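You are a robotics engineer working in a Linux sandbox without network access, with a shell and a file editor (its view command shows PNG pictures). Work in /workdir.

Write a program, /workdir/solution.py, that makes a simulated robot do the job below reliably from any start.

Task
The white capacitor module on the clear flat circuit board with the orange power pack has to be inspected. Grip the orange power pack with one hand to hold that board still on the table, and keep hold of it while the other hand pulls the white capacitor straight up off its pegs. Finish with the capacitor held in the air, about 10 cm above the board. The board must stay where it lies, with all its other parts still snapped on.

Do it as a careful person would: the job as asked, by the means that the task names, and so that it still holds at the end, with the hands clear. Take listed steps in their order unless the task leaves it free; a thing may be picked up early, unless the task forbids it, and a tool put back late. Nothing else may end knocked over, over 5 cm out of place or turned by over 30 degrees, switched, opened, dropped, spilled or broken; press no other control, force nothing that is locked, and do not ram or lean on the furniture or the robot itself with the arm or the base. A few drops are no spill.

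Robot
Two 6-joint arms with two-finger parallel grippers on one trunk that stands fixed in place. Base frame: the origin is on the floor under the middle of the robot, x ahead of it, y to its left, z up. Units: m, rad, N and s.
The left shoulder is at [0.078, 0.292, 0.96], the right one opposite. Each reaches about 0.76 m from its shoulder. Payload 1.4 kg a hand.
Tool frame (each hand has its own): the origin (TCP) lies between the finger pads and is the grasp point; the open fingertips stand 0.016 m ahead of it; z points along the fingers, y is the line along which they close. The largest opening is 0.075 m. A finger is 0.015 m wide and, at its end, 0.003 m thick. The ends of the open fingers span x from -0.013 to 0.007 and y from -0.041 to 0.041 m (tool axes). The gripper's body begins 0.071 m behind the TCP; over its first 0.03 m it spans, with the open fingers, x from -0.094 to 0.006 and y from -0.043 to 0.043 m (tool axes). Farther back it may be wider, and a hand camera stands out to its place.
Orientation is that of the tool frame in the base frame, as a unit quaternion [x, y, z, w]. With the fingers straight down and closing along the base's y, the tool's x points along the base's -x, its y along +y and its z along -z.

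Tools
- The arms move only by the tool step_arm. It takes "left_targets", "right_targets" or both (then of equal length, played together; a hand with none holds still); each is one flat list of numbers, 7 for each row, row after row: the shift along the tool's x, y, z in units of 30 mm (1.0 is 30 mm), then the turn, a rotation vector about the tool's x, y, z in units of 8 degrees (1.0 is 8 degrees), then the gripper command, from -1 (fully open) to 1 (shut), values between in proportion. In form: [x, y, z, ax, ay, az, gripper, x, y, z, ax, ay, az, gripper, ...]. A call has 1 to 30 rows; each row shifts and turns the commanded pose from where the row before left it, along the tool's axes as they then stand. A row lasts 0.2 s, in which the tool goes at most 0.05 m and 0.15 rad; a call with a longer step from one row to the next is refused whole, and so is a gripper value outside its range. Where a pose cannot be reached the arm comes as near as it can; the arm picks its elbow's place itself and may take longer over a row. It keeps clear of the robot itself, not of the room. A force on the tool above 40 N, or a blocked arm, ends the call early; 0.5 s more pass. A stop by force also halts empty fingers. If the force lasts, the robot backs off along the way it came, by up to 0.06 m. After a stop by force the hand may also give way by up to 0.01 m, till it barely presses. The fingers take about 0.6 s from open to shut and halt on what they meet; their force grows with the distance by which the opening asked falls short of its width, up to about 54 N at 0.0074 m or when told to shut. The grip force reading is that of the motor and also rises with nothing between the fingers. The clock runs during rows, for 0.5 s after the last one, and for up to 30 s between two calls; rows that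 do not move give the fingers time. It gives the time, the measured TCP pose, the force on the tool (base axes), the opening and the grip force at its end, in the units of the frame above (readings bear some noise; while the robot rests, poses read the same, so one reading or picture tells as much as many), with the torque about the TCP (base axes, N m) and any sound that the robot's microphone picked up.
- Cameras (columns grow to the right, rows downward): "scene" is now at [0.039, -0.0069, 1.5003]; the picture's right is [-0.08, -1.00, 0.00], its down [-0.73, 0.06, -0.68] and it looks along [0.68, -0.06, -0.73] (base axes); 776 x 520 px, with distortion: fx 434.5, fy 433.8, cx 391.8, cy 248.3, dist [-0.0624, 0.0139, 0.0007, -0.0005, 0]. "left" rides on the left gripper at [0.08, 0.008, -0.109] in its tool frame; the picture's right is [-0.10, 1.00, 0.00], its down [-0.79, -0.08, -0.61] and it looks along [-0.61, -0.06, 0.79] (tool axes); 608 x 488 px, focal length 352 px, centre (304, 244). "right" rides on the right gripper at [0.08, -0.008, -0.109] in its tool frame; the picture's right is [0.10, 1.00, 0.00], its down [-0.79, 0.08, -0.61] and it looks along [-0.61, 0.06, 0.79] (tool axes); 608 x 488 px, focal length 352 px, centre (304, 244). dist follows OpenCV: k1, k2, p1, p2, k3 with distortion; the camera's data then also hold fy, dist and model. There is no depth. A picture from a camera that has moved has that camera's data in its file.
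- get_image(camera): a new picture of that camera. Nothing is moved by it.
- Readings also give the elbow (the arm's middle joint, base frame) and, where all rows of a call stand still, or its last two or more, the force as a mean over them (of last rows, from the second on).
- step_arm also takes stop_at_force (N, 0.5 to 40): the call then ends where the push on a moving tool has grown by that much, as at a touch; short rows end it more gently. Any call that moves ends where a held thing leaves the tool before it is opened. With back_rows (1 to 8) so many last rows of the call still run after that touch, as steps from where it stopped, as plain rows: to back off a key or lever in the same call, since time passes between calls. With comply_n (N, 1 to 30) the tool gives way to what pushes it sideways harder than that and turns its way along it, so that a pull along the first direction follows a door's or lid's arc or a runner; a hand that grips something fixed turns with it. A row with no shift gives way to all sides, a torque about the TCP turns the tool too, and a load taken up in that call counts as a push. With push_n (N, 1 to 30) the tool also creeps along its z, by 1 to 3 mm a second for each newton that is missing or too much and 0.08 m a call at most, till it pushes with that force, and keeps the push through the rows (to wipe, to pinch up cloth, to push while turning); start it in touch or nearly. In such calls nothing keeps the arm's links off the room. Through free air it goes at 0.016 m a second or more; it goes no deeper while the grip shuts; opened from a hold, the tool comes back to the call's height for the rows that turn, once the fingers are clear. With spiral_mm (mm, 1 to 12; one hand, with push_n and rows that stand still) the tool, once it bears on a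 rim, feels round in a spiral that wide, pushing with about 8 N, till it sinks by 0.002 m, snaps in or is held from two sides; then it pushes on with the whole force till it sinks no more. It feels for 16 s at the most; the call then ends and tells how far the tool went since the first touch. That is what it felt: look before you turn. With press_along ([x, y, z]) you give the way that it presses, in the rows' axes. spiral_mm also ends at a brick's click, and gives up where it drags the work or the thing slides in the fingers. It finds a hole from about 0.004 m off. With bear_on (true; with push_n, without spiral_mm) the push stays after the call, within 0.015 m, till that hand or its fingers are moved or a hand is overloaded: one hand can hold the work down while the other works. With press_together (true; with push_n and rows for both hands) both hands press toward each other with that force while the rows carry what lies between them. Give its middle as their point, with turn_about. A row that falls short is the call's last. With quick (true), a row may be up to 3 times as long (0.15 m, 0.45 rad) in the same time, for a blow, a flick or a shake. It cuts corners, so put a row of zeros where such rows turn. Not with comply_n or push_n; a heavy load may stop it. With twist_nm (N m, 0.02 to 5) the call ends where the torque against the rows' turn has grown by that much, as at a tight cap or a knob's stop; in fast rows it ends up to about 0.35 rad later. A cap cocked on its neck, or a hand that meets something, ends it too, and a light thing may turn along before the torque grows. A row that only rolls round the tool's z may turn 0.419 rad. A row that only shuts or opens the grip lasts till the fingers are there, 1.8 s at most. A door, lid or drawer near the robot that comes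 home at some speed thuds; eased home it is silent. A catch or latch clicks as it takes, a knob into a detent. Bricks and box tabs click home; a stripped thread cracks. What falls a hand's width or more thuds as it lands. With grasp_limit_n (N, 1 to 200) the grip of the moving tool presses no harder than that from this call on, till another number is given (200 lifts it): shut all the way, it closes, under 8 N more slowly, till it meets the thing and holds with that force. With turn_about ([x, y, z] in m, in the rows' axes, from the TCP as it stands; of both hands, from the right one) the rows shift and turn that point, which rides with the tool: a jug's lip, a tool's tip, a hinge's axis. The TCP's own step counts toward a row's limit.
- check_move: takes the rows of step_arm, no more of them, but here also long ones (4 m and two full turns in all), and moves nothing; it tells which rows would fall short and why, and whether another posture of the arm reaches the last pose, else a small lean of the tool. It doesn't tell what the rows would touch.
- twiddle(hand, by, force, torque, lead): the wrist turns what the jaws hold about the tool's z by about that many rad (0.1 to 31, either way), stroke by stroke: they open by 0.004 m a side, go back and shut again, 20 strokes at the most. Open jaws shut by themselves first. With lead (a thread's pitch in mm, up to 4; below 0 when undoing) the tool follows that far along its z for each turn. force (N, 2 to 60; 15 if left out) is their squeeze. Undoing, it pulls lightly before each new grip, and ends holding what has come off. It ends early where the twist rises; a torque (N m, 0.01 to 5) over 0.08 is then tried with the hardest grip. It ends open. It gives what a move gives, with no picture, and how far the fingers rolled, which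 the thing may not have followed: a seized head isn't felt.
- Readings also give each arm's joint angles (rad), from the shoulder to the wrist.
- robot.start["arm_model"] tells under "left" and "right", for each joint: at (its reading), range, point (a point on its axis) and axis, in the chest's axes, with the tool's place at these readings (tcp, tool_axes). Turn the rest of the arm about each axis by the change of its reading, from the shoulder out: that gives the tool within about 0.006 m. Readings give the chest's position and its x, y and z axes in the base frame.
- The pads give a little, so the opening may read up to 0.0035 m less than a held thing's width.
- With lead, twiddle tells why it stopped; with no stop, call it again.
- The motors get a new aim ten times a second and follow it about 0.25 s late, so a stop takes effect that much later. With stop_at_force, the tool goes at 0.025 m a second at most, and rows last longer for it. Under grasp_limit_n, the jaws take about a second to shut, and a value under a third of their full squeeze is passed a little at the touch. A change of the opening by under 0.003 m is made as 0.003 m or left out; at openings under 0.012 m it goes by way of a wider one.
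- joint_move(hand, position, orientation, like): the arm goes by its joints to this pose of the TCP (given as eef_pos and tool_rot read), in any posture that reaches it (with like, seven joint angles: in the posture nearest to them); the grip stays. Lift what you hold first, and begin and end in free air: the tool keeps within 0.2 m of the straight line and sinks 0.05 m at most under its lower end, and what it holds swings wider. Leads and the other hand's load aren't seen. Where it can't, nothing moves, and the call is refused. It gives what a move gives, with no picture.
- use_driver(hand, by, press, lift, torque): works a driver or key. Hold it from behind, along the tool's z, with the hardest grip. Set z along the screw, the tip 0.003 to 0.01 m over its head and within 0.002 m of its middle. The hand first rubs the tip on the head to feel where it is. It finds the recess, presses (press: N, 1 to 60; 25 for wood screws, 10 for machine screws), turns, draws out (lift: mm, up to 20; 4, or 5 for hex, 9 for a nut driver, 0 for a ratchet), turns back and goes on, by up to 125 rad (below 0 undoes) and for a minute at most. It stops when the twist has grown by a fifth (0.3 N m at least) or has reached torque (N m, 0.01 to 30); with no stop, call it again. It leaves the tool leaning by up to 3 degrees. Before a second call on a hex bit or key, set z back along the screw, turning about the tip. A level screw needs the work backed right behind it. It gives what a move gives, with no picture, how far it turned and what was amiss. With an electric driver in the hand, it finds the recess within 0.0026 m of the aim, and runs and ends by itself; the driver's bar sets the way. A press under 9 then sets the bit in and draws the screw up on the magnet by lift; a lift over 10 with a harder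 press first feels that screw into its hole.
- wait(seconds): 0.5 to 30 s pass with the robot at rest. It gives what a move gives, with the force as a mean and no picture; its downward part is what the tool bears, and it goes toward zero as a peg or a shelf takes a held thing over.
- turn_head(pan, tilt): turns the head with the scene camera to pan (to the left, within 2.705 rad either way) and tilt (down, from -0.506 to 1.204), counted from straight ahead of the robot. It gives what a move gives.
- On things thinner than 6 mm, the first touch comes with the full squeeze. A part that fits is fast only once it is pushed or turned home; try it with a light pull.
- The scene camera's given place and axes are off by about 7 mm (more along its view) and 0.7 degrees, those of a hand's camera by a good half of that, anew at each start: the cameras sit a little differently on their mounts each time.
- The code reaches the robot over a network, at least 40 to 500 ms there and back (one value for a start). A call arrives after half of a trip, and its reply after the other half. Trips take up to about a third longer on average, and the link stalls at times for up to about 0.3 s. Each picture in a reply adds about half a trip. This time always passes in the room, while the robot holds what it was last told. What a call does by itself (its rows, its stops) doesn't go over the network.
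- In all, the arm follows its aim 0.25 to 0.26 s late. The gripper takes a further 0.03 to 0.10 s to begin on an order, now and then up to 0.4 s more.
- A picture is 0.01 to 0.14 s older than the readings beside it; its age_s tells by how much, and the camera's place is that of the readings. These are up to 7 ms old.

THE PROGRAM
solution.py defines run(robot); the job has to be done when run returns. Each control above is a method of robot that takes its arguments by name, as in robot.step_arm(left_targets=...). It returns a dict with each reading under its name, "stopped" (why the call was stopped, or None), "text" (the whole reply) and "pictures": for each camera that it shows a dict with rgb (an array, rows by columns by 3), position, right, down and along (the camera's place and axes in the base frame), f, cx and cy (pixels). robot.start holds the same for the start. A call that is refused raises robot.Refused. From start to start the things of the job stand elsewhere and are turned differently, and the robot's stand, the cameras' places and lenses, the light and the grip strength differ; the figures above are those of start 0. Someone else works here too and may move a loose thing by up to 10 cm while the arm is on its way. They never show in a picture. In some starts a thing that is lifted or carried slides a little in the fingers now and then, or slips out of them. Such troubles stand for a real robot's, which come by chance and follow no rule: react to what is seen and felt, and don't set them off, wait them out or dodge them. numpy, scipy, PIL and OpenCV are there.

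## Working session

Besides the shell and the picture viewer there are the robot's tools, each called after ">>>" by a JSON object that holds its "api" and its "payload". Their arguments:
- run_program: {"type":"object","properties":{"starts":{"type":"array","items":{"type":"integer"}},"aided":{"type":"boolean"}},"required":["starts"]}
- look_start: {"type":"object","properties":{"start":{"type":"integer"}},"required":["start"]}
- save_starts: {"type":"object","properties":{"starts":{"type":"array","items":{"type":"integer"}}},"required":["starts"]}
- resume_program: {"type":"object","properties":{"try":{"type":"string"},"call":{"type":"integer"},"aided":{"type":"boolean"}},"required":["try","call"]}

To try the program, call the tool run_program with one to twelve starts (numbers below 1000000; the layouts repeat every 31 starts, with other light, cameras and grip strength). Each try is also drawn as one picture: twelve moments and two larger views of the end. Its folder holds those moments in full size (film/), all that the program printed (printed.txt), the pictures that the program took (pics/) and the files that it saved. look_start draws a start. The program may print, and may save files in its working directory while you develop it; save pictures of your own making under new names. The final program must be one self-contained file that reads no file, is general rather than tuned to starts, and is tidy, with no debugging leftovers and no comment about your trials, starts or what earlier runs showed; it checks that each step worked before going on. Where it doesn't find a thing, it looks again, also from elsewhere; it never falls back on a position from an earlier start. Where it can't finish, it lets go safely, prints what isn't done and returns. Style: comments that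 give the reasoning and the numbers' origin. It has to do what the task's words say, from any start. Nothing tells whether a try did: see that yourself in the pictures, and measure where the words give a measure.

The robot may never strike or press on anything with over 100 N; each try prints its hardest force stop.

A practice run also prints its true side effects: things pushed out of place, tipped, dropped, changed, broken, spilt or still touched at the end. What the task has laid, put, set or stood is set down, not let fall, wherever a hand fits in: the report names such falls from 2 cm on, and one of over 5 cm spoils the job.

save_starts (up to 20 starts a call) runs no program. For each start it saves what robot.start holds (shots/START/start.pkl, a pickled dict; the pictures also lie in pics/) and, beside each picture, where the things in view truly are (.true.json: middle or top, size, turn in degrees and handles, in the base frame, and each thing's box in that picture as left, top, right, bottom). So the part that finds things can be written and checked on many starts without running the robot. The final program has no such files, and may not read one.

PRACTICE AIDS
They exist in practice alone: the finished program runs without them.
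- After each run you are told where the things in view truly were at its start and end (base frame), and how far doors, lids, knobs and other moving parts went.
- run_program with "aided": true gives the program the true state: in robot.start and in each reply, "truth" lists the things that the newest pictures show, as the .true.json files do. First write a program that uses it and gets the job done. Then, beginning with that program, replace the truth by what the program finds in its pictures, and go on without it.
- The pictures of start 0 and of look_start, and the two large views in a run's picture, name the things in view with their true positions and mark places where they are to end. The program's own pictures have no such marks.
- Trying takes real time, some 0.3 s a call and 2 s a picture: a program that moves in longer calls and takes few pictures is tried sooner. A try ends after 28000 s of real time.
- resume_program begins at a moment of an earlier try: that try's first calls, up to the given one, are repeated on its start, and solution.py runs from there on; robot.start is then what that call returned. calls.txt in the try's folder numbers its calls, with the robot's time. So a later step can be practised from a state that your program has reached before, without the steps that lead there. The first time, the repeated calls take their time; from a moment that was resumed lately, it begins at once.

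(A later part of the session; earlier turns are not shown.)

>>> {"api": "run_program", "payload": {"starts": [162,163,164,165,166,167,168,169,170,171,172,173]}}

```text
start 162: the program ran to its end; ended at 65 s after 73 calls; force stops 0; side effects: none; picture: runs/062_start162/film.png
truly, at the start (base frame, m): power pack middle [0.558, -0.066, 0.816], turned 20.0 degrees; capacitor module middle [0.556, 0.142, 0.81], turned 20.0 degrees; lead middle [0.538, -0.085, 0.843]; jack plug middle [0.541, -0.05, 0.835], turned 20.0 degrees; short link middle [0.574, -0.03, 0.81], turned 20.0 degrees; short link middle [0.573, 0.014, 0.817], turned 20.0 degrees; tapped resistor middle [0.559, 0.054, 0.81], turned 20.0 degrees; lower medium link middle [0.578, 0.001, 0.81], turned 20.0 degrees; main switch middle [0.604, -0.079, 0.824], slid to 0.0 (shut 0.0, open 0.006); slide switch module middle [0.607, -0.078, 0.817], turned 20.0 degrees; upper medium link middle [0.602, 0.099, 0.817], turned 20.0 degrees; circuit board middle [0.59, 0.05, 0.804], turned 20.0 degrees; short link middle [0.598, 0.068, 0.81], turned 20.0 degrees; short link middle [0.606, 0.13, 0.81], turned 20.0 degrees; short link middle [0.645, -0.019, 0.817], turned 20.0 degrees; tapped resistor middle [0.64, -0.006, 0.81], turned 20.0 degrees
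truly, at the end (base frame, m): power pack middle [0.559, -0.065, 0.816], turned 20.0 degrees; capacitor module middle [0.554, 0.141, 0.909], turned 20.0 degrees; lead middle [0.539, -0.084, 0.843]; jack plug middle [0.542, -0.049, 0.835], turned 20.0 degrees; main switch middle [0.605, -0.077, 0.824], slid to 0.0 (shut 0.0, open 0.006); short link middle [0.575, -0.029, 0.81], turned 20.0 degrees; slide switch module middle [0.608, -0.076, 0.817], turned 20.0 degrees; upper medium link middle [0.602, 0.101, 0.817], turned 20.0 degrees; short link middle [0.606, 0.132, 0.81], turned 20.0 degrees; lower medium link middle [0.579, 0.002, 0.81], turned 20.0 degrees; short link middle [0.574, 0.016, 0.817], turned 20.0 degrees; tapped resistor middle [0.559, 0.055, 0.81], turned 20.0 degrees; short link middle [0.599, 0.069, 0.81], turned 20.0 degrees; short link middle [0.646, -0.018, 0.817], turned 20.0 degrees; circuit board middle [0.59, 0.051, 0.804], turned 20.0 degrees; tapped resistor middle [0.638, 0.084, 0.81], turned 20.0 degrees
truly, parts that move: main switch slides from 0 (shut) to 6 (open) mm: 0 at the start, 0 to 0 on the way, 0 at the end
The capacitor is held 10 cm above the board.

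start 163: the program ran to its end; ended at 58 s after 68 calls; force stops 0; side effects: none; picture: runs/062_start163/film.png
truly, at the start (base frame, m): power pack middle [0.508, -0.066, 0.816], turned 20.0 degrees; capacitor module middle [0.506, 0.142, 0.81], turned 20.0 degrees; lead middle [0.488, -0.085, 0.843]; jack plug middle [0.491, -0.05, 0.835], turned 20.0 degrees; short link middle [0.524, -0.03, 0.81], turned 20.0 degrees; main switch middle [0.554, -0.079, 0.824], slid to 0.0 (shut 0.0, open 0.006); tapped resistor middle [0.509, 0.054, 0.81], turned 20.0 degrees; short link middle [0.523, 0.014, 0.817], turned 20.0 degrees; slide switch module middle [0.557, -0.078, 0.817], turned 20.0 degrees; lower medium link middle [0.528, 0.001, 0.81], turned 20.0 degrees; upper medium link middle [0.552, 0.099, 0.817], turned 20.0 degrees; short link middle [0.556, 0.13, 0.81], turned 20.0 degrees; short link middle [0.548, 0.068, 0.81], turned 20.0 degrees; circuit board middle [0.54, 0.05, 0.804], turned 20.0 degrees; short link middle [0.595, -0.019, 0.817], turned 20.0 degrees; tapped resistor middle [0.59, -0.006, 0.81], turned 20.0 degrees
truly, at the end (base frame, m): power pack middle [0.509, -0.067, 0.816], turned 20.0 degrees; capacitor module middle [0.506, 0.138, 0.912], turned 21.0 degrees; lead middle [0.489, -0.086, 0.843]; jack plug middle [0.492, -0.05, 0.835], turned 20.0 degrees; main switch middle [0.555, -0.079, 0.824], slid to 0.0 (shut 0.0, open 0.006); short link middle [0.525, -0.031, 0.81], turned 20.0 degrees; slide switch module middle [0.558, -0.078, 0.817], turned 20.0 degrees; upper medium link middle [0.553, 0.099, 0.817], turned 20.0 degrees; short link middle [0.556, 0.13, 0.81], turned 20.0 degrees; lower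 medium link middle [0.529, 0.0, 0.81], turned 20.0 degrees; short link middle [0.524, 0.014, 0.817], turned 20.0 degrees; short link middle [0.549, 0.067, 0.81], turned 20.0 degrees; tapped resistor middle [0.51, 0.053, 0.81], turned 20.0 degrees; tapped resistor middle [0.588, 0.082, 0.81], turned 20.0 degrees; short link middle [0.596, -0.02, 0.817], turned 20.0 degrees; circuit board middle [0.541, 0.05, 0.804], turned 20.0 degrees
truly, parts that move: main switch slides from 0 (shut) to 6 (open) mm: 0 at the start, 0 to 0 on the way, 0 at the end
The capacitor is held 10 cm above the board.

start 164: the program ran to its end; ended at 65 s after 68 calls; force stops 0; side effects: none; picture: runs/062_start164/film.png
truly, at the start (base frame, m): power pack middle [0.508, -0.016, 0.816], turned 20.0 degrees; capacitor module middle [0.506, 0.192, 0.81], turned 20.0 degrees; lead middle [0.488, -0.035, 0.843]; tapped resistor middle [0.509, 0.104, 0.81], turned 20.0 degrees; jack plug middle [0.491, 0.0, 0.835], turned 20.0 degrees; upper medium link middle [0.552, 0.149, 0.817], turned 20.0 degrees; short link middle [0.556, 0.18, 0.81], turned 20.0 degrees; short link middle [0.548, 0.118, 0.81], turned 20.0 degrees; short link middle [0.523, 0.064, 0.817], turned 20.0 degrees; circuit board middle [0.54, 0.1, 0.804], turned 20.0 degrees; lower medium link middle [0.528, 0.051, 0.81], turned 20.0 degrees; tapped resistor middle [0.588, 0.132, 0.81], turned 20.0 degrees; short link middle [0.524, 0.02, 0.81], turned 20.0 degrees; main switch middle [0.554, -0.029, 0.824], slid to 0.0 (shut 0.0, open 0.006); slide switch module middle [0.557, -0.028, 0.817], turned 20.0 degrees; short link middle [0.602, 0.093, 0.817], turned 20.0 degrees
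truly, at the end (base frame, m): power pack middle [0.509, -0.016, 0.816], turned 20.0 degrees; capacitor module middle [0.51, 0.191, 0.915], turned 20.0 degrees; lead middle [0.489, -0.035, 0.843]; jack plug middle [0.492, 0.0, 0.835], turned 20.0 degrees; main switch middle [0.555, -0.029, 0.824], slid to 0.0 (shut 0.0, open 0.006); short link middle [0.525, 0.02, 0.81], turned 20.0 degrees; slide switch module middle [0.558, -0.028, 0.817], turned 20.0 degrees; upper medium link middle [0.553, 0.149, 0.817], turned 20.0 degrees; lower medium link middle [0.529, 0.051, 0.81], turned 20.0 degrees; short link middle [0.556, 0.18, 0.81], turned 20.0 degrees; short link middle [0.524, 0.064, 0.817], turned 20.0 degrees; short link middle [0.549, 0.118, 0.81], turned 20.0 degrees; tapped resistor middle [0.51, 0.103, 0.81], turned 20.0 degrees; short link middle [0.596, 0.031, 0.817], turned 20.0 degrees; tapped resistor middle [0.588, 0.132, 0.81], turned 20.0 degrees; circuit board middle [0.541, 0.1, 0.804], turned 20.0 degrees
truly, parts that move: main switch slides from 0 (shut) to 6 (open) mm: 0 at the start, 0 to 0 on the way, 0 at the end
The capacitor is held 10 cm above the board.

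start 165: the program ran to its end; ended at 81 s after 70 calls; force stops 0; side effects: none; picture: runs/062_start165/film.png
truly, at the start (base frame, m): power pack middle [0.508, -0.066, 0.816], turned 20.0 degrees; capacitor module middle [0.506, 0.142, 0.81], turned 20.0 degrees; lead middle [0.488, -0.085, 0.843]; jack plug middle [0.491, -0.05, 0.835], turned 20.0 degrees; main switch middle [0.554, -0.079, 0.824], slid to 0.0 (shut 0.0, open 0.006); short link middle [0.524, -0.03, 0.81], turned 20.0 degrees; slide switch module middle [0.557, -0.078, 0.817], turned 20.0 degrees; short link middle [0.523, 0.014, 0.817], turned 20.0 degrees; lower medium link middle [0.528, 0.001, 0.81], turned 20.0 degrees; tapped resistor middle [0.509, 0.054, 0.81], turned 20.0 degrees; upper medium link middle [0.552, 0.099, 0.817], turned 20.0 degrees; short link middle [0.556, 0.13, 0.81], turned 20.0 degrees; short link middle [0.548, 0.068, 0.81], turned 20.0 degrees; circuit board middle [0.54, 0.05, 0.804], turned 20.0 degrees; short link middle [0.595, -0.019, 0.817], turned 20.0 degrees; fuse module middle [0.609, -0.059, 0.81], turned 20.0 degrees
truly, at the end (base frame, m): power pack middle [0.509, -0.066, 0.816], turned 20.0 degrees; capacitor module middle [0.509, 0.14, 0.916], turned 20.0 degrees; lead middle [0.488, -0.085, 0.843]; jack plug middle [0.491, -0.049, 0.835], turned 20.0 degrees; main switch middle [0.554, -0.079, 0.824], slid to 0.0 (shut 0.0, open 0.006); short link middle [0.525, -0.03, 0.81], turned 20.0 degrees; slide switch module middle [0.557, -0.078, 0.817], turned 20.0 degrees; lower medium link middle [0.529, 0.001, 0.81], turned 20.0 degrees; short link middle [0.524, 0.015, 0.817], turned 20.0 degrees; upper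 medium link middle [0.553, 0.1, 0.817], turned 20.0 degrees; short link middle [0.556, 0.131, 0.81], turned 20.0 degrees; short link middle [0.549, 0.068, 0.81], turned 20.0 degrees; tapped resistor middle [0.509, 0.054, 0.81], turned 20.0 degrees; short link middle [0.596, -0.019, 0.817], turned 20.0 degrees; tapped resistor middle [0.588, 0.083, 0.81], turned 20.0 degrees; tapped resistor middle [0.591, -0.006, 0.81], turned 20.0 degrees
truly, parts that move: main switch slides from 0 (shut) to 6 (open) mm: 0 at the start, 0 to 0 on the way, 0 at the end
The capacitor is held 10 cm above the board.

start 166: the program ran to its end; ended at 64 s after 70 calls; force stops 0; side effects: none; picture: runs/062_start166/film.png
truly, at the start (base frame, m): power pack middle [0.508, -0.016, 0.816], turned 20.0 degrees; capacitor module middle [0.506, 0.192, 0.81], turned 20.0 degrees; tapped resistor middle [0.509, 0.104, 0.81], turned 20.0 degrees; jack plug middle [0.491, 0.0, 0.835], turned 20.0 degrees; short link middle [0.523, 0.064, 0.817], turned 20.0 degrees; upper medium link middle [0.552, 0.149, 0.817], turned 20.0 degrees; short link middle [0.548, 0.118, 0.81], turned 20.0 degrees; circuit board middle [0.54, 0.1, 0.804], turned 20.0 degrees; lead middle [0.488, -0.035, 0.843]; lower medium link middle [0.528, 0.051, 0.81], turned 20.0 degrees; short link middle [0.556, 0.18, 0.81], turned 20.0 degrees; short link middle [0.524, 0.02, 0.81], turned 20.0 degrees; tapped resistor middle [0.588, 0.132, 0.81], turned 20.0 degrees; short link middle [0.602, 0.093, 0.817], turned 20.0 degrees; main switch middle [0.554, -0.029, 0.824], slid to 0.0 (shut 0.0, open 0.006); tapped resistor middle [0.59, 0.044, 0.81], turned 20.0 degrees
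truly, at the end (base frame, m): power pack middle [0.509, -0.015, 0.816], turned 20.0 degrees; capacitor module middle [0.507, 0.194, 0.908], turned 19.0 degrees; lead middle [0.488, -0.034, 0.843]; jack plug middle [0.491, 0.002, 0.835], turned 20.0 degrees; main switch middle [0.554, -0.028, 0.824], slid to 0.0 (shut 0.0, open 0.006); short link middle [0.525, 0.021, 0.81], turned 20.0 degrees; slide switch module middle [0.557, -0.027, 0.817], turned 20.0 degrees; upper medium link middle [0.553, 0.15, 0.817], turned 20.0 degrees; short link middle [0.557, 0.181, 0.81], turned 20.0 degrees; lower medium link middle [0.529, 0.052, 0.81], turned 20.0 degrees; short link middle [0.524, 0.065, 0.817], turned 20.0 degrees; short link middle [0.549, 0.119, 0.81], turned 20.0 degrees; tapped resistor middle [0.51, 0.105, 0.81], turned 20.0 degrees; tapped resistor middle [0.589, 0.133, 0.81], turned 20.0 degrees; circuit board middle [0.541, 0.101, 0.804], turned 20.0 degrees; short link middle [0.596, 0.032, 0.817], turned 20.0 degrees
truly, parts that move: main switch slides from 0 (shut) to 6 (open) mm: 0 at the start, 0 to 0 on the way, 0 at the end
The capacitor is held 10 cm above the board.

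start 167: the program ran to its end; ended at 66 s after 73 calls; force stops 0; side effects: none; picture: runs/062_start167/film.png
truly, at the start (base frame, m): power pack middle [0.508, -0.116, 0.816], turned 20.0 degrees; capacitor module middle [0.506, 0.092, 0.81], turned 20.0 degrees; tapped resistor middle [0.509, 0.004, 0.81], turned 20.0 degrees; upper medium link middle [0.552, 0.049, 0.817], turned 20.0 degrees; short link middle [0.556, 0.08, 0.81], turned 20.0 degrees; short link middle [0.523, -0.036, 0.817], turned 20.0 degrees; short link middle [0.548, 0.018, 0.81], turned 20.0 degrees; circuit board middle [0.54, 0.0, 0.804], turned 20.0 degrees; jack plug middle [0.491, -0.1, 0.835], turned 20.0 degrees; lower medium link middle [0.528, -0.049, 0.81], turned 20.0 degrees; lead middle [0.488, -0.135, 0.843]; short link middle [0.524, -0.08, 0.81], turned 20.0 degrees; tapped resistor middle [0.588, 0.032, 0.81], turned 20.0 degrees; short link middle [0.602, -0.007, 0.817], turned 20.0 degrees; tapped resistor middle [0.59, -0.056, 0.81], turned 20.0 degrees; short link middle [0.595, -0.069, 0.817], turned 20.0 degrees
truly, at the end (base frame, m): power pack middle [0.509, -0.116, 0.816], turned 20.0 degrees; capacitor module middle [0.508, 0.092, 0.911], turned 21.0 degrees; lead middle [0.488, -0.135, 0.843]; jack plug middle [0.491, -0.1, 0.835], turned 20.0 degrees; main switch middle [0.555, -0.129, 0.824], slid to -0.0 (shut 0.0, open 0.006); short link middle [0.525, -0.08, 0.81], turned 20.0 degrees; slide switch module middle [0.557, -0.128, 0.817], turned 20.0 degrees; upper medium link middle [0.553, 0.049, 0.817], turned 20.0 degrees; short link middle [0.556, 0.08, 0.81], turned 20.0 degrees; lower medium link middle [0.529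, -0.049, 0.81], turned 20.0 degrees; short link middle [0.524, -0.036, 0.817], turned 20.0 degrees; short link middle [0.549, 0.018, 0.81], turned 20.0 degrees; tapped resistor middle [0.51, 0.004, 0.81], turned 20.0 degrees; tapped resistor middle [0.589, 0.032, 0.81], turned 20.0 degrees; circuit board middle [0.541, 0.0, 0.804], turned 20.0 degrees; short link middle [0.596, -0.069, 0.817], turned 20.0 degrees
truly, parts that move: main switch slides from 0 (shut) to 6 (open) mm: 0 at the start, 0 to 0 on the way, -0 at the end
The capacitor is held 10 cm above the board.

start 168: the program ran to its end; ended at 69 s after 70 calls; force stops 0; side effects: none; picture: runs/062_start168/film.png
truly, at the start (base frame, m): power pack middle [0.508, -0.116, 0.816], turned 20.0 degrees; capacitor module middle [0.506, 0.092, 0.81], turned 20.0 degrees; tapped resistor middle [0.509, 0.004, 0.81], turned 20.0 degrees; upper medium link middle [0.552, 0.049, 0.817], turned 20.0 degrees; short link middle [0.556, 0.08, 0.81], turned 20.0 degrees; short link middle [0.548, 0.018, 0.81], turned 20.0 degrees; short link middle [0.523, -0.036, 0.817], turned 20.0 degrees; circuit board middle [0.54, 0.0, 0.804], turned 20.0 degrees; jack plug middle [0.491, -0.1, 0.835], turned 20.0 degrees; lower medium link middle [0.528, -0.049, 0.81], turned 20.0 degrees; tapped resistor middle [0.588, 0.032, 0.81], turned 20.0 degrees; short link middle [0.524, -0.08, 0.81], turned 20.0 degrees; lead middle [0.488, -0.135, 0.843]; short link middle [0.602, -0.007, 0.817], turned 20.0 degrees; tapped resistor middle [0.59, -0.056, 0.81], turned 20.0 degrees; short link middle [0.595, -0.069, 0.817], turned 20.0 degrees
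truly, at the end (base frame, m): power pack middle [0.509, -0.116, 0.816], turned 20.0 degrees; capacitor module middle [0.507, 0.093, 0.91], turned 20.0 degrees; lead middle [0.488, -0.135, 0.843]; jack plug middle [0.491, -0.1, 0.835], turned 20.0 degrees; main switch middle [0.555, -0.129, 0.824], slid to 0.0 (shut 0.0, open 0.006); short link middle [0.525, -0.08, 0.81], turned 20.0 degrees; slide switch module middle [0.557, -0.128, 0.817], turned 20.0 degrees; upper medium link middle [0.552, 0.049, 0.817], turned 20.0 degrees; lower medium link middle [0.529, -0.049, 0.81], turned 20.0 degrees; short link middle [0.556, 0.08, 0.81], turned 20.0 degrees; short link middle [0.524, -0.036, 0.817], turned 20.0 degrees; short link middle [0.549, 0.018, 0.81], turned 20.0 degrees; tapped resistor middle [0.509, 0.004, 0.81], turned 20.0 degrees; short link middle [0.596, -0.069, 0.817], turned 20.0 degrees; tapped resistor middle [0.588, 0.032, 0.81], turned 20.0 degrees; tapped resistor middle [0.591, -0.056, 0.81], turned 20.0 degrees
truly, parts that move: main switch slides from 0 (shut) to 6 (open) mm: 0 at the start, 0 to 0 on the way, 0 at the end
The capacitor is held 10 cm above the board.

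start 169: the program ran to its end; ended at 72 s after 75 calls; force stops 0; side effects: none; picture: runs/062_start169/film.png
truly, at the start (base frame, m): power pack middle [0.508, -0.116, 0.816], turned 20.0 degrees; capacitor module middle [0.506, 0.092, 0.81], turned 20.0 degrees; tapped resistor middle [0.509, 0.004, 0.81], turned 20.0 degrees; jack plug middle [0.491, -0.1, 0.835], turned 20.0 degrees; short link middle [0.523, -0.036, 0.817], turned 20.0 degrees; upper medium link middle [0.552, 0.049, 0.817], turned 20.0 degrees; short link middle [0.556, 0.08, 0.81], turned 20.0 degrees; short link middle [0.548, 0.018, 0.81], turned 20.0 degrees; circuit board middle [0.54, 0.0, 0.804], turned 20.0 degrees; lead middle [0.488, -0.135, 0.843]; lower medium link middle [0.528, -0.049, 0.81], turned 20.0 degrees; short link middle [0.524, -0.08, 0.81], turned 20.0 degrees; tapped resistor middle [0.588, 0.032, 0.81], turned 20.0 degrees; short link middle [0.602, -0.007, 0.817], turned 20.0 degrees; tapped resistor middle [0.59, -0.056, 0.81], turned 20.0 degrees; slide switch module middle [0.557, -0.128, 0.817], turned 20.0 degrees
truly, at the end (base frame, m): power pack middle [0.509, -0.116, 0.816], turned 20.0 degrees; capacitor module middle [0.509, 0.092, 0.913], turned 21.0 degrees; lead middle [0.488, -0.135, 0.843]; jack plug middle [0.491, -0.099, 0.835], turned 20.0 degrees; main switch middle [0.554, -0.129, 0.824], slid to 0.0 (shut 0.0, open 0.006); short link middle [0.525, -0.08, 0.81], turned 20.0 degrees; slide switch module middle [0.557, -0.128, 0.817], turned 20.0 degrees; upper medium link middle [0.552, 0.05, 0.817], turned 20.0 degrees; short link middle [0.556, 0.081, 0.81], turned 20.0 degrees; lower medium link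 middle [0.529, -0.049, 0.81], turned 20.0 degrees; short link middle [0.524, -0.035, 0.817], turned 20.0 degrees; short link middle [0.549, 0.018, 0.81], turned 20.0 degrees; tapped resistor middle [0.509, 0.004, 0.81], turned 20.0 degrees; tapped resistor middle [0.588, 0.033, 0.81], turned 20.0 degrees; short link middle [0.596, -0.069, 0.817], turned 20.0 degrees; circuit board middle [0.54, 0.0, 0.804], turned 20.0 degrees
truly, parts that move: main switch slides from 0 (shut) to 6 (open) mm: 0 at the start, 0 to 0 on the way, 0 at the end
The capacitor is held 10 cm above the board.

start 170: the program ran to its end; ended at 70 s after 76 calls; force stops 0; side effects: none; picture: runs/062_start170/film.png
truly, at the start (base frame, m): power pack middle [0.508, -0.116, 0.816], turned 20.0 degrees; capacitor module middle [0.506, 0.092, 0.81], turned 20.0 degrees; lead middle [0.488, -0.135, 0.843]; jack plug middle [0.491, -0.1, 0.835], turned 20.0 degrees; short link middle [0.524, -0.08, 0.81], turned 20.0 degrees; main switch middle [0.554, -0.129, 0.824], slid to 0.0 (shut 0.0, open 0.006); tapped resistor middle [0.509, 0.004, 0.81], turned 20.0 degrees; short link middle [0.523, -0.036, 0.817], turned 20.0 degrees; lower medium link middle [0.528, -0.049, 0.81], turned 20.0 degrees; slide switch module middle [0.557, -0.128, 0.817], turned 20.0 degrees; upper medium link middle [0.552, 0.049, 0.817], turned 20.0 degrees; short link middle [0.556, 0.08, 0.81], turned 20.0 degrees; short link middle [0.548, 0.018, 0.81], turned 20.0 degrees; circuit board middle [0.54, 0.0, 0.804], turned 20.0 degrees; short link middle [0.595, -0.069, 0.817], turned 20.0 degrees; tapped resistor middle [0.59, -0.056, 0.81], turned 20.0 degrees
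truly, at the end (base frame, m): power pack middle [0.509, -0.116, 0.816], turned 20.0 degrees; capacitor module middle [0.506, 0.091, 0.913], turned 20.0 degrees; lead middle [0.488, -0.135, 0.843]; jack plug middle [0.491, -0.1, 0.835], turned 20.0 degrees; main switch middle [0.555, -0.129, 0.824], slid to 0.0 (shut 0.0, open 0.006); short link middle [0.525, -0.08, 0.81], turned 20.0 degrees; slide switch module middle [0.557, -0.128, 0.817], turned 20.0 degrees; lower medium link middle [0.529, -0.049, 0.81], turned 20.0 degrees; upper medium link middle [0.552, 0.049, 0.817], turned 20.0 degrees; short link middle [0.524, -0.036, 0.817], turned 20.0 degrees; short link middle [0.556, 0.08, 0.81], turned 20.0 degrees; short link middle [0.549, 0.018, 0.81], turned 20.0 degrees; tapped resistor middle [0.509, 0.004, 0.81], turned 20.0 degrees; short link middle [0.596, -0.069, 0.817], turned 20.0 degrees; tapped resistor middle [0.588, 0.033, 0.81], turned 20.0 degrees; tapped resistor middle [0.591, -0.056, 0.81], turned 20.0 degrees
truly, parts that move: main switch slides from 0 (shut) to 6 (open) mm: 0 at the start, 0 to 0 on the way, 0 at the end
The capacitor is held 10 cm above the board.

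start 171: the program ran to its end; ended at 69 s after 82 calls; force stops 0; side effects: none; picture: runs/062_start171/film.png
truly, at the start (base frame, m): power pack middle [0.508, -0.066, 0.816], turned 20.0 degrees; capacitor module middle [0.506, 0.142, 0.81], turned 20.0 degrees; lead middle [0.488, -0.085, 0.843]; jack plug middle [0.491, -0.05, 0.835], turned 20.0 degrees; tapped resistor middle [0.509, 0.054, 0.81], turned 20.0 degrees; short link middle [0.556, 0.13, 0.81], turned 20.0 degrees; upper medium link middle [0.552, 0.099, 0.817], turned 20.0 degrees; short link middle [0.524, -0.03, 0.81], turned 20.0 degrees; main switch middle [0.554, -0.079, 0.824], slid to 0.0 (shut 0.0, open 0.006); slide switch module middle [0.557, -0.078, 0.817], turned 20.0 degrees; short link middle [0.523, 0.014, 0.817], turned 20.0 degrees; short link middle [0.548, 0.068, 0.81], turned 20.0 degrees; lower medium link middle [0.528, 0.001, 0.81], turned 20.0 degrees; circuit board middle [0.54, 0.05, 0.804], turned 20.0 degrees; tapped resistor middle [0.588, 0.082, 0.81], turned 20.0 degrees; short link middle [0.595, -0.019, 0.817], turned 20.0 degrees
truly, at the end (base frame, m): power pack middle [0.51, -0.068, 0.816], turned 20.0 degrees; capacitor module middle [0.508, 0.142, 0.911], turned 20.0 degrees; lead middle [0.489, -0.087, 0.843]; jack plug middle [0.492, -0.052, 0.835], turned 20.0 degrees; short link middle [0.526, -0.032, 0.81], turned 20.0 degrees; main switch middle [0.555, -0.08, 0.824], slid to 0.0 (shut 0.0, open 0.006); slide switch module middle [0.558, -0.079, 0.817], turned 20.0 degrees; upper medium link middle [0.552, 0.098, 0.817], turned 20.0 degrees; lower medium link middle [0.529, -0.001, 0.81], turned 20.0 degrees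; short link middle [0.555, 0.129, 0.81], turned 20.0 degrees; short link middle [0.524, 0.013, 0.817], turned 20.0 degrees; short link middle [0.549, 0.067, 0.81], turned 20.0 degrees; tapped resistor middle [0.509, 0.052, 0.81], turned 20.0 degrees; short link middle [0.596, -0.02, 0.817], turned 20.0 degrees; tapped resistor middle [0.588, 0.081, 0.81], turned 20.0 degrees; circuit board middle [0.54, 0.049, 0.804], turned 20.0 degrees
truly, parts that move: main switch slides from 0 (shut) to 6 (open) mm: 0 at the start, 0 to 0 on the way, 0 at the end
The capacitor is held 10 cm above the board.

start 172: the program ran to its end; ended at 71 s after 71 calls; force stops 0; side effects: none; picture: runs/062_start172/film.png
truly, at the start (base frame, m): power pack middle [0.508, -0.066, 0.816], turned 20.0 degrees; capacitor module middle [0.506, 0.142, 0.81], turned 20.0 degrees; tapped resistor middle [0.509, 0.054, 0.81], turned 20.0 degrees; upper medium link middle [0.552, 0.099, 0.817], turned 20.0 degrees; short link middle [0.556, 0.13, 0.81], turned 20.0 degrees; short link middle [0.523, 0.014, 0.817], turned 20.0 degrees; short link middle [0.548, 0.068, 0.81], turned 20.0 degrees; circuit board middle [0.54, 0.05, 0.804], turned 20.0 degrees; jack plug middle [0.491, -0.05, 0.835], turned 20.0 degrees; lower medium link middle [0.528, 0.001, 0.81], turned 20.0 degrees; lead middle [0.488, -0.085, 0.843]; tapped resistor middle [0.588, 0.082, 0.81], turned 20.0 degrees; short link middle [0.524, -0.03, 0.81], turned 20.0 degrees; short link middle [0.602, 0.043, 0.817], turned 20.0 degrees; tapped resistor middle [0.59, -0.006, 0.81], turned 20.0 degrees; short link middle [0.595, -0.019, 0.817], turned 20.0 degrees
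truly, at the end (base frame, m): power pack middle [0.509, -0.065, 0.816], turned 20.0 degrees; capacitor module middle [0.509, 0.14, 0.913], turned 20.0 degrees; lead middle [0.489, -0.083, 0.843]; jack plug middle [0.492, -0.048, 0.835], turned 20.0 degrees; main switch middle [0.555, -0.077, 0.824], slid to 0.0 (shut 0.0, open 0.006); short link middle [0.525, -0.028, 0.81], turned 20.0 degrees; slide switch module middle [0.558, -0.076, 0.817], turned 20.0 degrees; upper medium link middle [0.553, 0.101, 0.817], turned 20.0 degrees; lower medium link middle [0.529, 0.003, 0.81], turned 20.0 degrees; short link middle [0.556, 0.132, 0.81], turned 20.0 degrees; short link middle [0.524, 0.016, 0.817], turned 20.0 degrees; short link middle [0.549, 0.07, 0.81], turned 20.0 degrees; tapped resistor middle [0.51, 0.055, 0.81], turned 20.0 degrees; short link middle [0.596, -0.017, 0.817], turned 20.0 degrees; tapped resistor middle [0.589, 0.084, 0.81], turned 20.0 degrees; circuit board middle [0.541, 0.052, 0.804], turned 20.0 degrees
truly, parts that move: main switch slides from 0 (shut) to 6 (open) mm: 0 at the start, 0 to 0 on the way, 0 at the end
The capacitor is held 10 cm above the board.

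start 173: the program ran to its end; ended at 71 s after 68 calls; force stops 0; side effects: none; picture: runs/062_start173/film.png
truly, at the start (base frame, m): power pack middle [0.508, -0.066, 0.816], turned 20.0 degrees; capacitor module middle [0.506, 0.142, 0.81], turned 20.0 degrees; tapped resistor middle [0.509, 0.054, 0.81], turned 20.0 degrees; upper medium link middle [0.552, 0.099, 0.817], turned 20.0 degrees; short link middle [0.523, 0.014, 0.817], turned 20.0 degrees; jack plug middle [0.491, -0.05, 0.835], turned 20.0 degrees; short link middle [0.556, 0.13, 0.81], turned 20.0 degrees; short link middle [0.548, 0.068, 0.81], turned 20.0 degrees; circuit board middle [0.54, 0.05, 0.804], turned 20.0 degrees; lower medium link middle [0.528, 0.001, 0.81], turned 20.0 degrees; lead middle [0.488, -0.085, 0.843]; short link middle [0.524, -0.03, 0.81], turned 20.0 degrees; tapped resistor middle [0.588, 0.082, 0.81], turned 20.0 degrees; short link middle [0.602, 0.043, 0.817], turned 20.0 degrees; tapped resistor middle [0.59, -0.006, 0.81], turned 20.0 degrees; main switch middle [0.554, -0.079, 0.824], slid to 0.0 (shut 0.0, open 0.006)
truly, at the end (base frame, m): power pack middle [0.51, -0.067, 0.816], turned 20.0 degrees; capacitor module middle [0.51, 0.14, 0.913], turned 20.0 degrees; lead middle [0.489, -0.086, 0.843]; jack plug middle [0.492, -0.051, 0.835], turned 20.0 degrees; main switch middle [0.555, -0.08, 0.824], slid to 0.0 (shut 0.0, open 0.006); short link middle [0.525, -0.031, 0.81], turned 20.0 degrees; slide switch module middle [0.558, -0.079, 0.817], turned 20.0 degrees; upper medium link middle [0.552, 0.098, 0.817], turned 20.0 degrees; short link middle [0.556, 0.13, 0.81], turned 20.0 degrees; lower medium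 link middle [0.529, 0.0, 0.81], turned 20.0 degrees; short link middle [0.524, 0.013, 0.817], turned 20.0 degrees; short link middle [0.549, 0.067, 0.81], turned 20.0 degrees; tapped resistor middle [0.51, 0.053, 0.81], turned 20.0 degrees; tapped resistor middle [0.588, 0.082, 0.81], turned 20.0 degrees; short link middle [0.596, -0.02, 0.817], turned 20.0 degrees; circuit board middle [0.541, 0.049, 0.804], turned 20.0 degrees
truly, parts that move: main switch slides from 0 (shut) to 6 (open) mm: 0 at the start, 0 to 0 on the way, 0 at the end
The capacitor is held 10 cm above the board.
```

View /workdir/runs/062_start171/film.png

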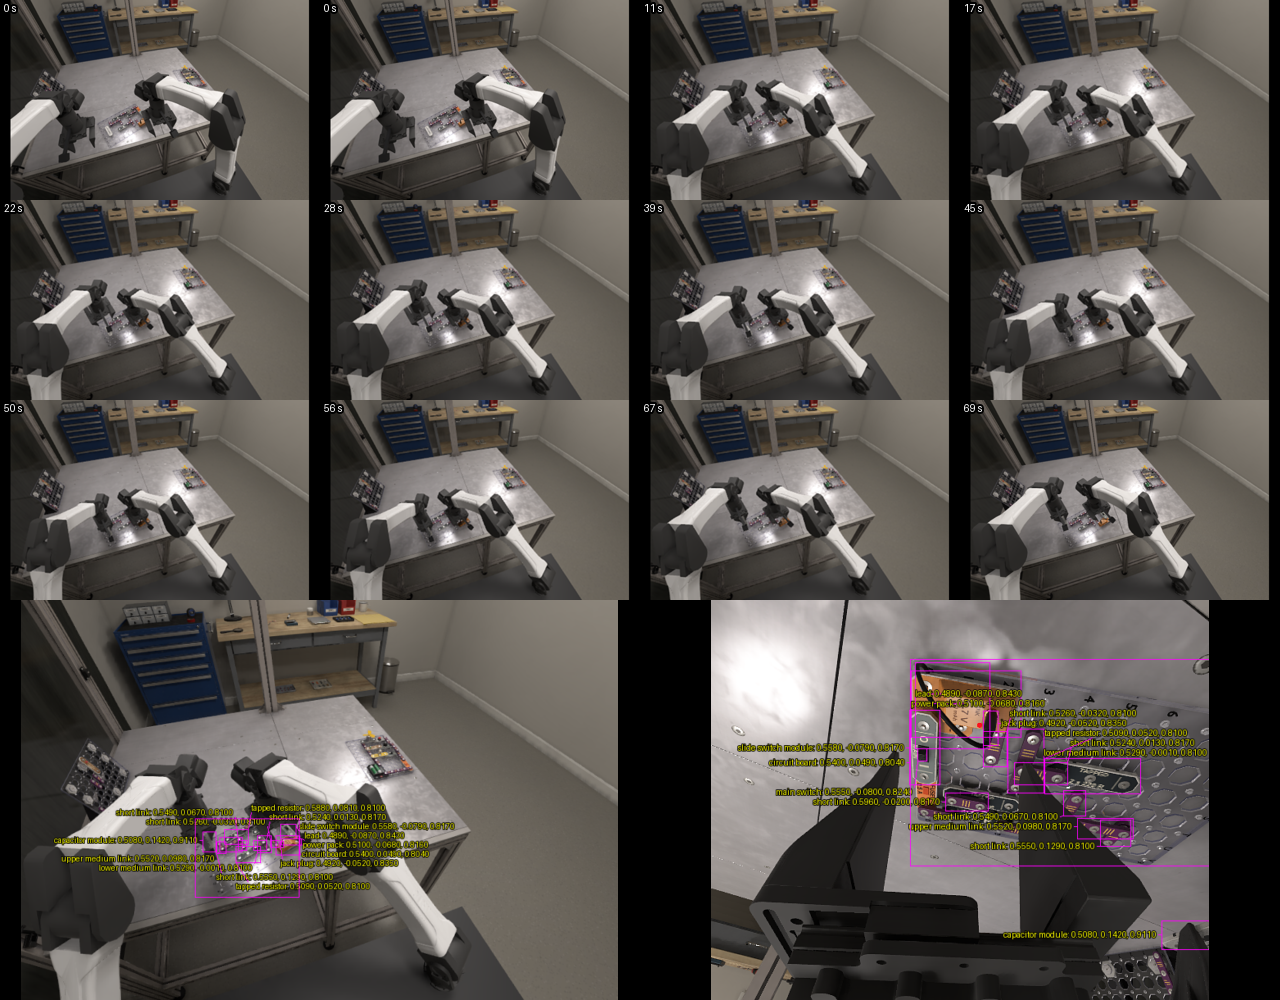

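```bash
cd /workdir && cat dev/hook.py; cat dev/summ.py; echo ------; cat dev/closing.py | head -40; echo ------; cat dev/closing2.py | head -40; echo -----; cat dev/mkres.py; ls runs/061_start155
```

```text
# ---- development hook ----
import pickle as _pk, traceback as _tb, time as _tm
np.set_printoptions(precision=1, suppress=True, linewidth=220)
_out=open('trace.txt','w'); _print=print
def print(*a):
    _print(*a,file=_out,flush=True)
    if a and isinstance(a[0],str) and a[0].startswith(('Not','The')): _print(*a)
_LOG=[]; _call=Link.call; _move=Link.move; _look=Hand.look; _fit=fit_board; _run=run; _plan=Hand.plan_lean; _fits=[]
def _c(self,name,**k):
    r=_call(self,name,**k); _LOG.append(dict(r,name=name,args=k))
    if name=='check_move' and 'short' in r['text']: print('   ??',r['text'][:150])
    if name=='step_arm':
        extra=[l for l in r['text'].split('\n') if not any(l.startswith(p) for p in('clock','left_','right_','chest','head','left joints','right joints'))]
        if extra: print('   !!',len(_LOG)-1,extra)
    return r
def _m(self,goals,**k):
    d=_move(self,goals,**k); r=self.now
    for h in goals:
        _LOG[-1]['cmd_'+h.side]=h.command
        print(len(_LOG)-1,h.side[0].upper(),'tip',h.tip()*1e3 if h.origin is not None else '','lag',(h.pose()[0]-h.command[0])*1e3,'rot',_rot(h),'F',np.array(r[h.side+'_force']),'gap',round(h.gap()*1e3,1),r[h.side+'_gripper_force'],'' if d else 'STOP','t',r['clock'])
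    if 'truth' in r and _TRUTH: print('      ',[(t['name'][:5],t['centre'],t['yaw'],t['tilt']) for t in sorted(r['truth'],key=lambda t:t['name']) if t['name'] in('circuit board','capacitor module','power pack')])
    return d
_TRUTH=True
def _f(*a,**k):
    r=_fit(*a,**k); _fits.append((r[0],round(r[1],2))); return r
def _l(self,*a,**k):
    _fits.clear(); ok=_look(self,*a,**k)
    _LOG[-1]['state']=dict(origin=self.origin,yaw=self.yaw,sag=self.sag,place=self.camera_place,axes=self.camera_axes,ok=ok)
    print('  ',len(_LOG)-1,self.side[0].upper(),'look',ok,_fits,'cal',self.camera_place*1e3,'tip',self.tip()*1e3,'o',self.origin*1e3,'yaw',round(np.degrees(self.yaw),1),'sag',np.degrees(turn_vector(self.sag)))
    return ok
def _p(self,*a,**k):
    _plan(self,*a,**k); print('   lean',self.side,self.lean)
Link.call=_c; Link.move=_m; Hand.look=_l; fit_board=_f; Hand.plan_lean=_p
def run(robot):
    _LOG.append(dict(robot.start))
    try: _run(robot)
    finally:
        for r in _LOG:
            if 'pictures' in r: r['pictures']={k:dict(c,rgb=cv2.imencode('.png',c['rgb'])[1]) for k,c in r['pictures'].items()}
        _pk.dump(_LOG,open('log.pkl','wb'))

def _rot(h):
    if h.origin is None or h.lean is None: return ''
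    return np.degrees(turn_vector(yawed(h.yaw+h.swing).T@h.sag@h.pose()[1]@tool_axes(h.lean,h.roll).T))
import sys,glob,re
for d in sorted(glob.glob('runs/'+sys.argv[1]+'_*')):
    L=open(d+'/trace.txt').read().split('\n'); out=[]
    for i,l in enumerate(L):
        if '!!' in l:
            m=re.search(r'(\d+) ([LR]) tip \[(.*?)\].*gap ([\d.]+) ([\d.]+)',L[i+1])
            out.append(l.strip()[3:70]+(f' {m.group(2)} w={m.group(3).split()[2]} gap={m.group(4)} f={m.group(5)}' if m else ''))
        if l.startswith('Not'): out.append(l)
    print(d[5:],'calls',max(int(m.group(1)) for l in L for m in [re.match(r'\s*(\d+) [LR]',l)] if m),' | '.join(out))
------
import sys,glob,re
for d in sorted(glob.glob(sys.argv[1])):
    L=open(d+'/trace.txt').read().split('\n')
    L2=[l for l in L if re.match(r'\d+ R ',l) or '!!' in l or 'lean right' in l]
    for i,l in enumerate(L2):
        m=re.search(r'gap ([\d.]+)',l)
        if m and float(m.group(1))<60:
            print('==',d,[x for x in L2[:i] if 'lean' in x][-1])
            j=i-1
            if '!!' in L2[j]: j-=1
            for x in L2[j:i+4]: print(x[:130])
            break
------
import sys,glob,re
for d in sorted(glob.glob(sys.argv[1])):
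    L=open(d+'/trace.txt').read().split('\n')
    L2=[l for l in L if re.match(r'\d+ L ',l) or '!!' in l or 'lean left' in l]
    for i,l in enumerate(L2):
        m=re.search(r'gap ([\d.]+)',l)
        if m and float(m.group(1))<30:
            print('==',d,[x for x in L2[:i] if 'lean' in x][-1], 'POP' if 'pop' in L2[i-1] else '')
            j=i-1
            if '!!' in L2[j]: j-=1
            for x in L2[j-1:i+2]:
                if '!!' not in x: print(x[:100])
            break
-----
"""usage: mkres.py RUN CALL BODYFILE -> solution.py that resumes with the state of that moment"""
import sys,pickle,base64
sys.path.insert(0,'/workdir/dev')
import numpy as np
run,call,body=sys.argv[1],int(sys.argv[2]),open(sys.argv[3]).read()
log=pickle.load(open(f'/workdir/runs/{run}/log.pkl','rb'))
import re
trace=open(f'/workdir/runs/{run}/trace.txt').read().split('\n')
st={'start':{k:log[0][k] for k in ('arm_model','chest axes','chest position')}}
for side in('left','right'):
    d={}
    for r in log[:call+1]:
        if 'cmd_'+side in r: d['command']=r['cmd_'+side]
        if r.get('name')=='step_arm' and side+'_targets' in r['args']: d['grip']=r['args'][side+'_targets'][-1]
        if 'state' in r and r['args']['camera']==side:
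            s=r['state']; d.update(origin=s['origin'],yaw=s['yaw'],sag=s['sag'],camera_place=s['place'],camera_axes=s['axes'])
    for l in trace:
        m=re.match(r'(\d+) [LR] ',l)
        if m and int(m.group(1))>call: break
        m=re.match(r'\s+lean '+side+r' (\d+)',l)
        if m: d['lean']=int(m.group(1))
    from scipy.spatial.transform import Rotation
    c0=log[0]['pictures'][side]; R0=Rotation.from_quat(log[0][side+'_tool_rot']).as_matrix()
    d['given_place']=R0.T@(c0['position']-log[0][side+'_eef_pos'])
    st[side]=d
src=open('/workdir/dev/sol.py').read()+open('/workdir/dev/hook.py').read()
src+=f'''
import base64 as _b
_ST=_pk.loads(_b.b64decode({base64.b64encode(pickle.dumps(st))!r}))
def _job(robot):
    job=Job.__new__(Job); job.link=Link(robot); hs=[]
    for side in('right','left'):
        h=Hand.__new__(Hand); h.link,h.side=job.link,side; h.arm=Kinematics(_ST['start'],side); h.roll=8 if side=='right' else 0; h.swing=0.0; h.view=1; h.__dict__.update(_ST[side]); hs.append(h)
    job.holder,job.puller=job.hands=tuple(hs); job.lookalike=None; job.taken_from=CAP
    if hasattr(job,'begin'): job.begin()
    return job
{body}
def _run(robot): exp(_job(robot))
'''
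open('/workdir/solution.py','w').write(src)
calls.txt
film
film.png
log.pkl
pics
printed.txt
solution.py
trace.txt
```

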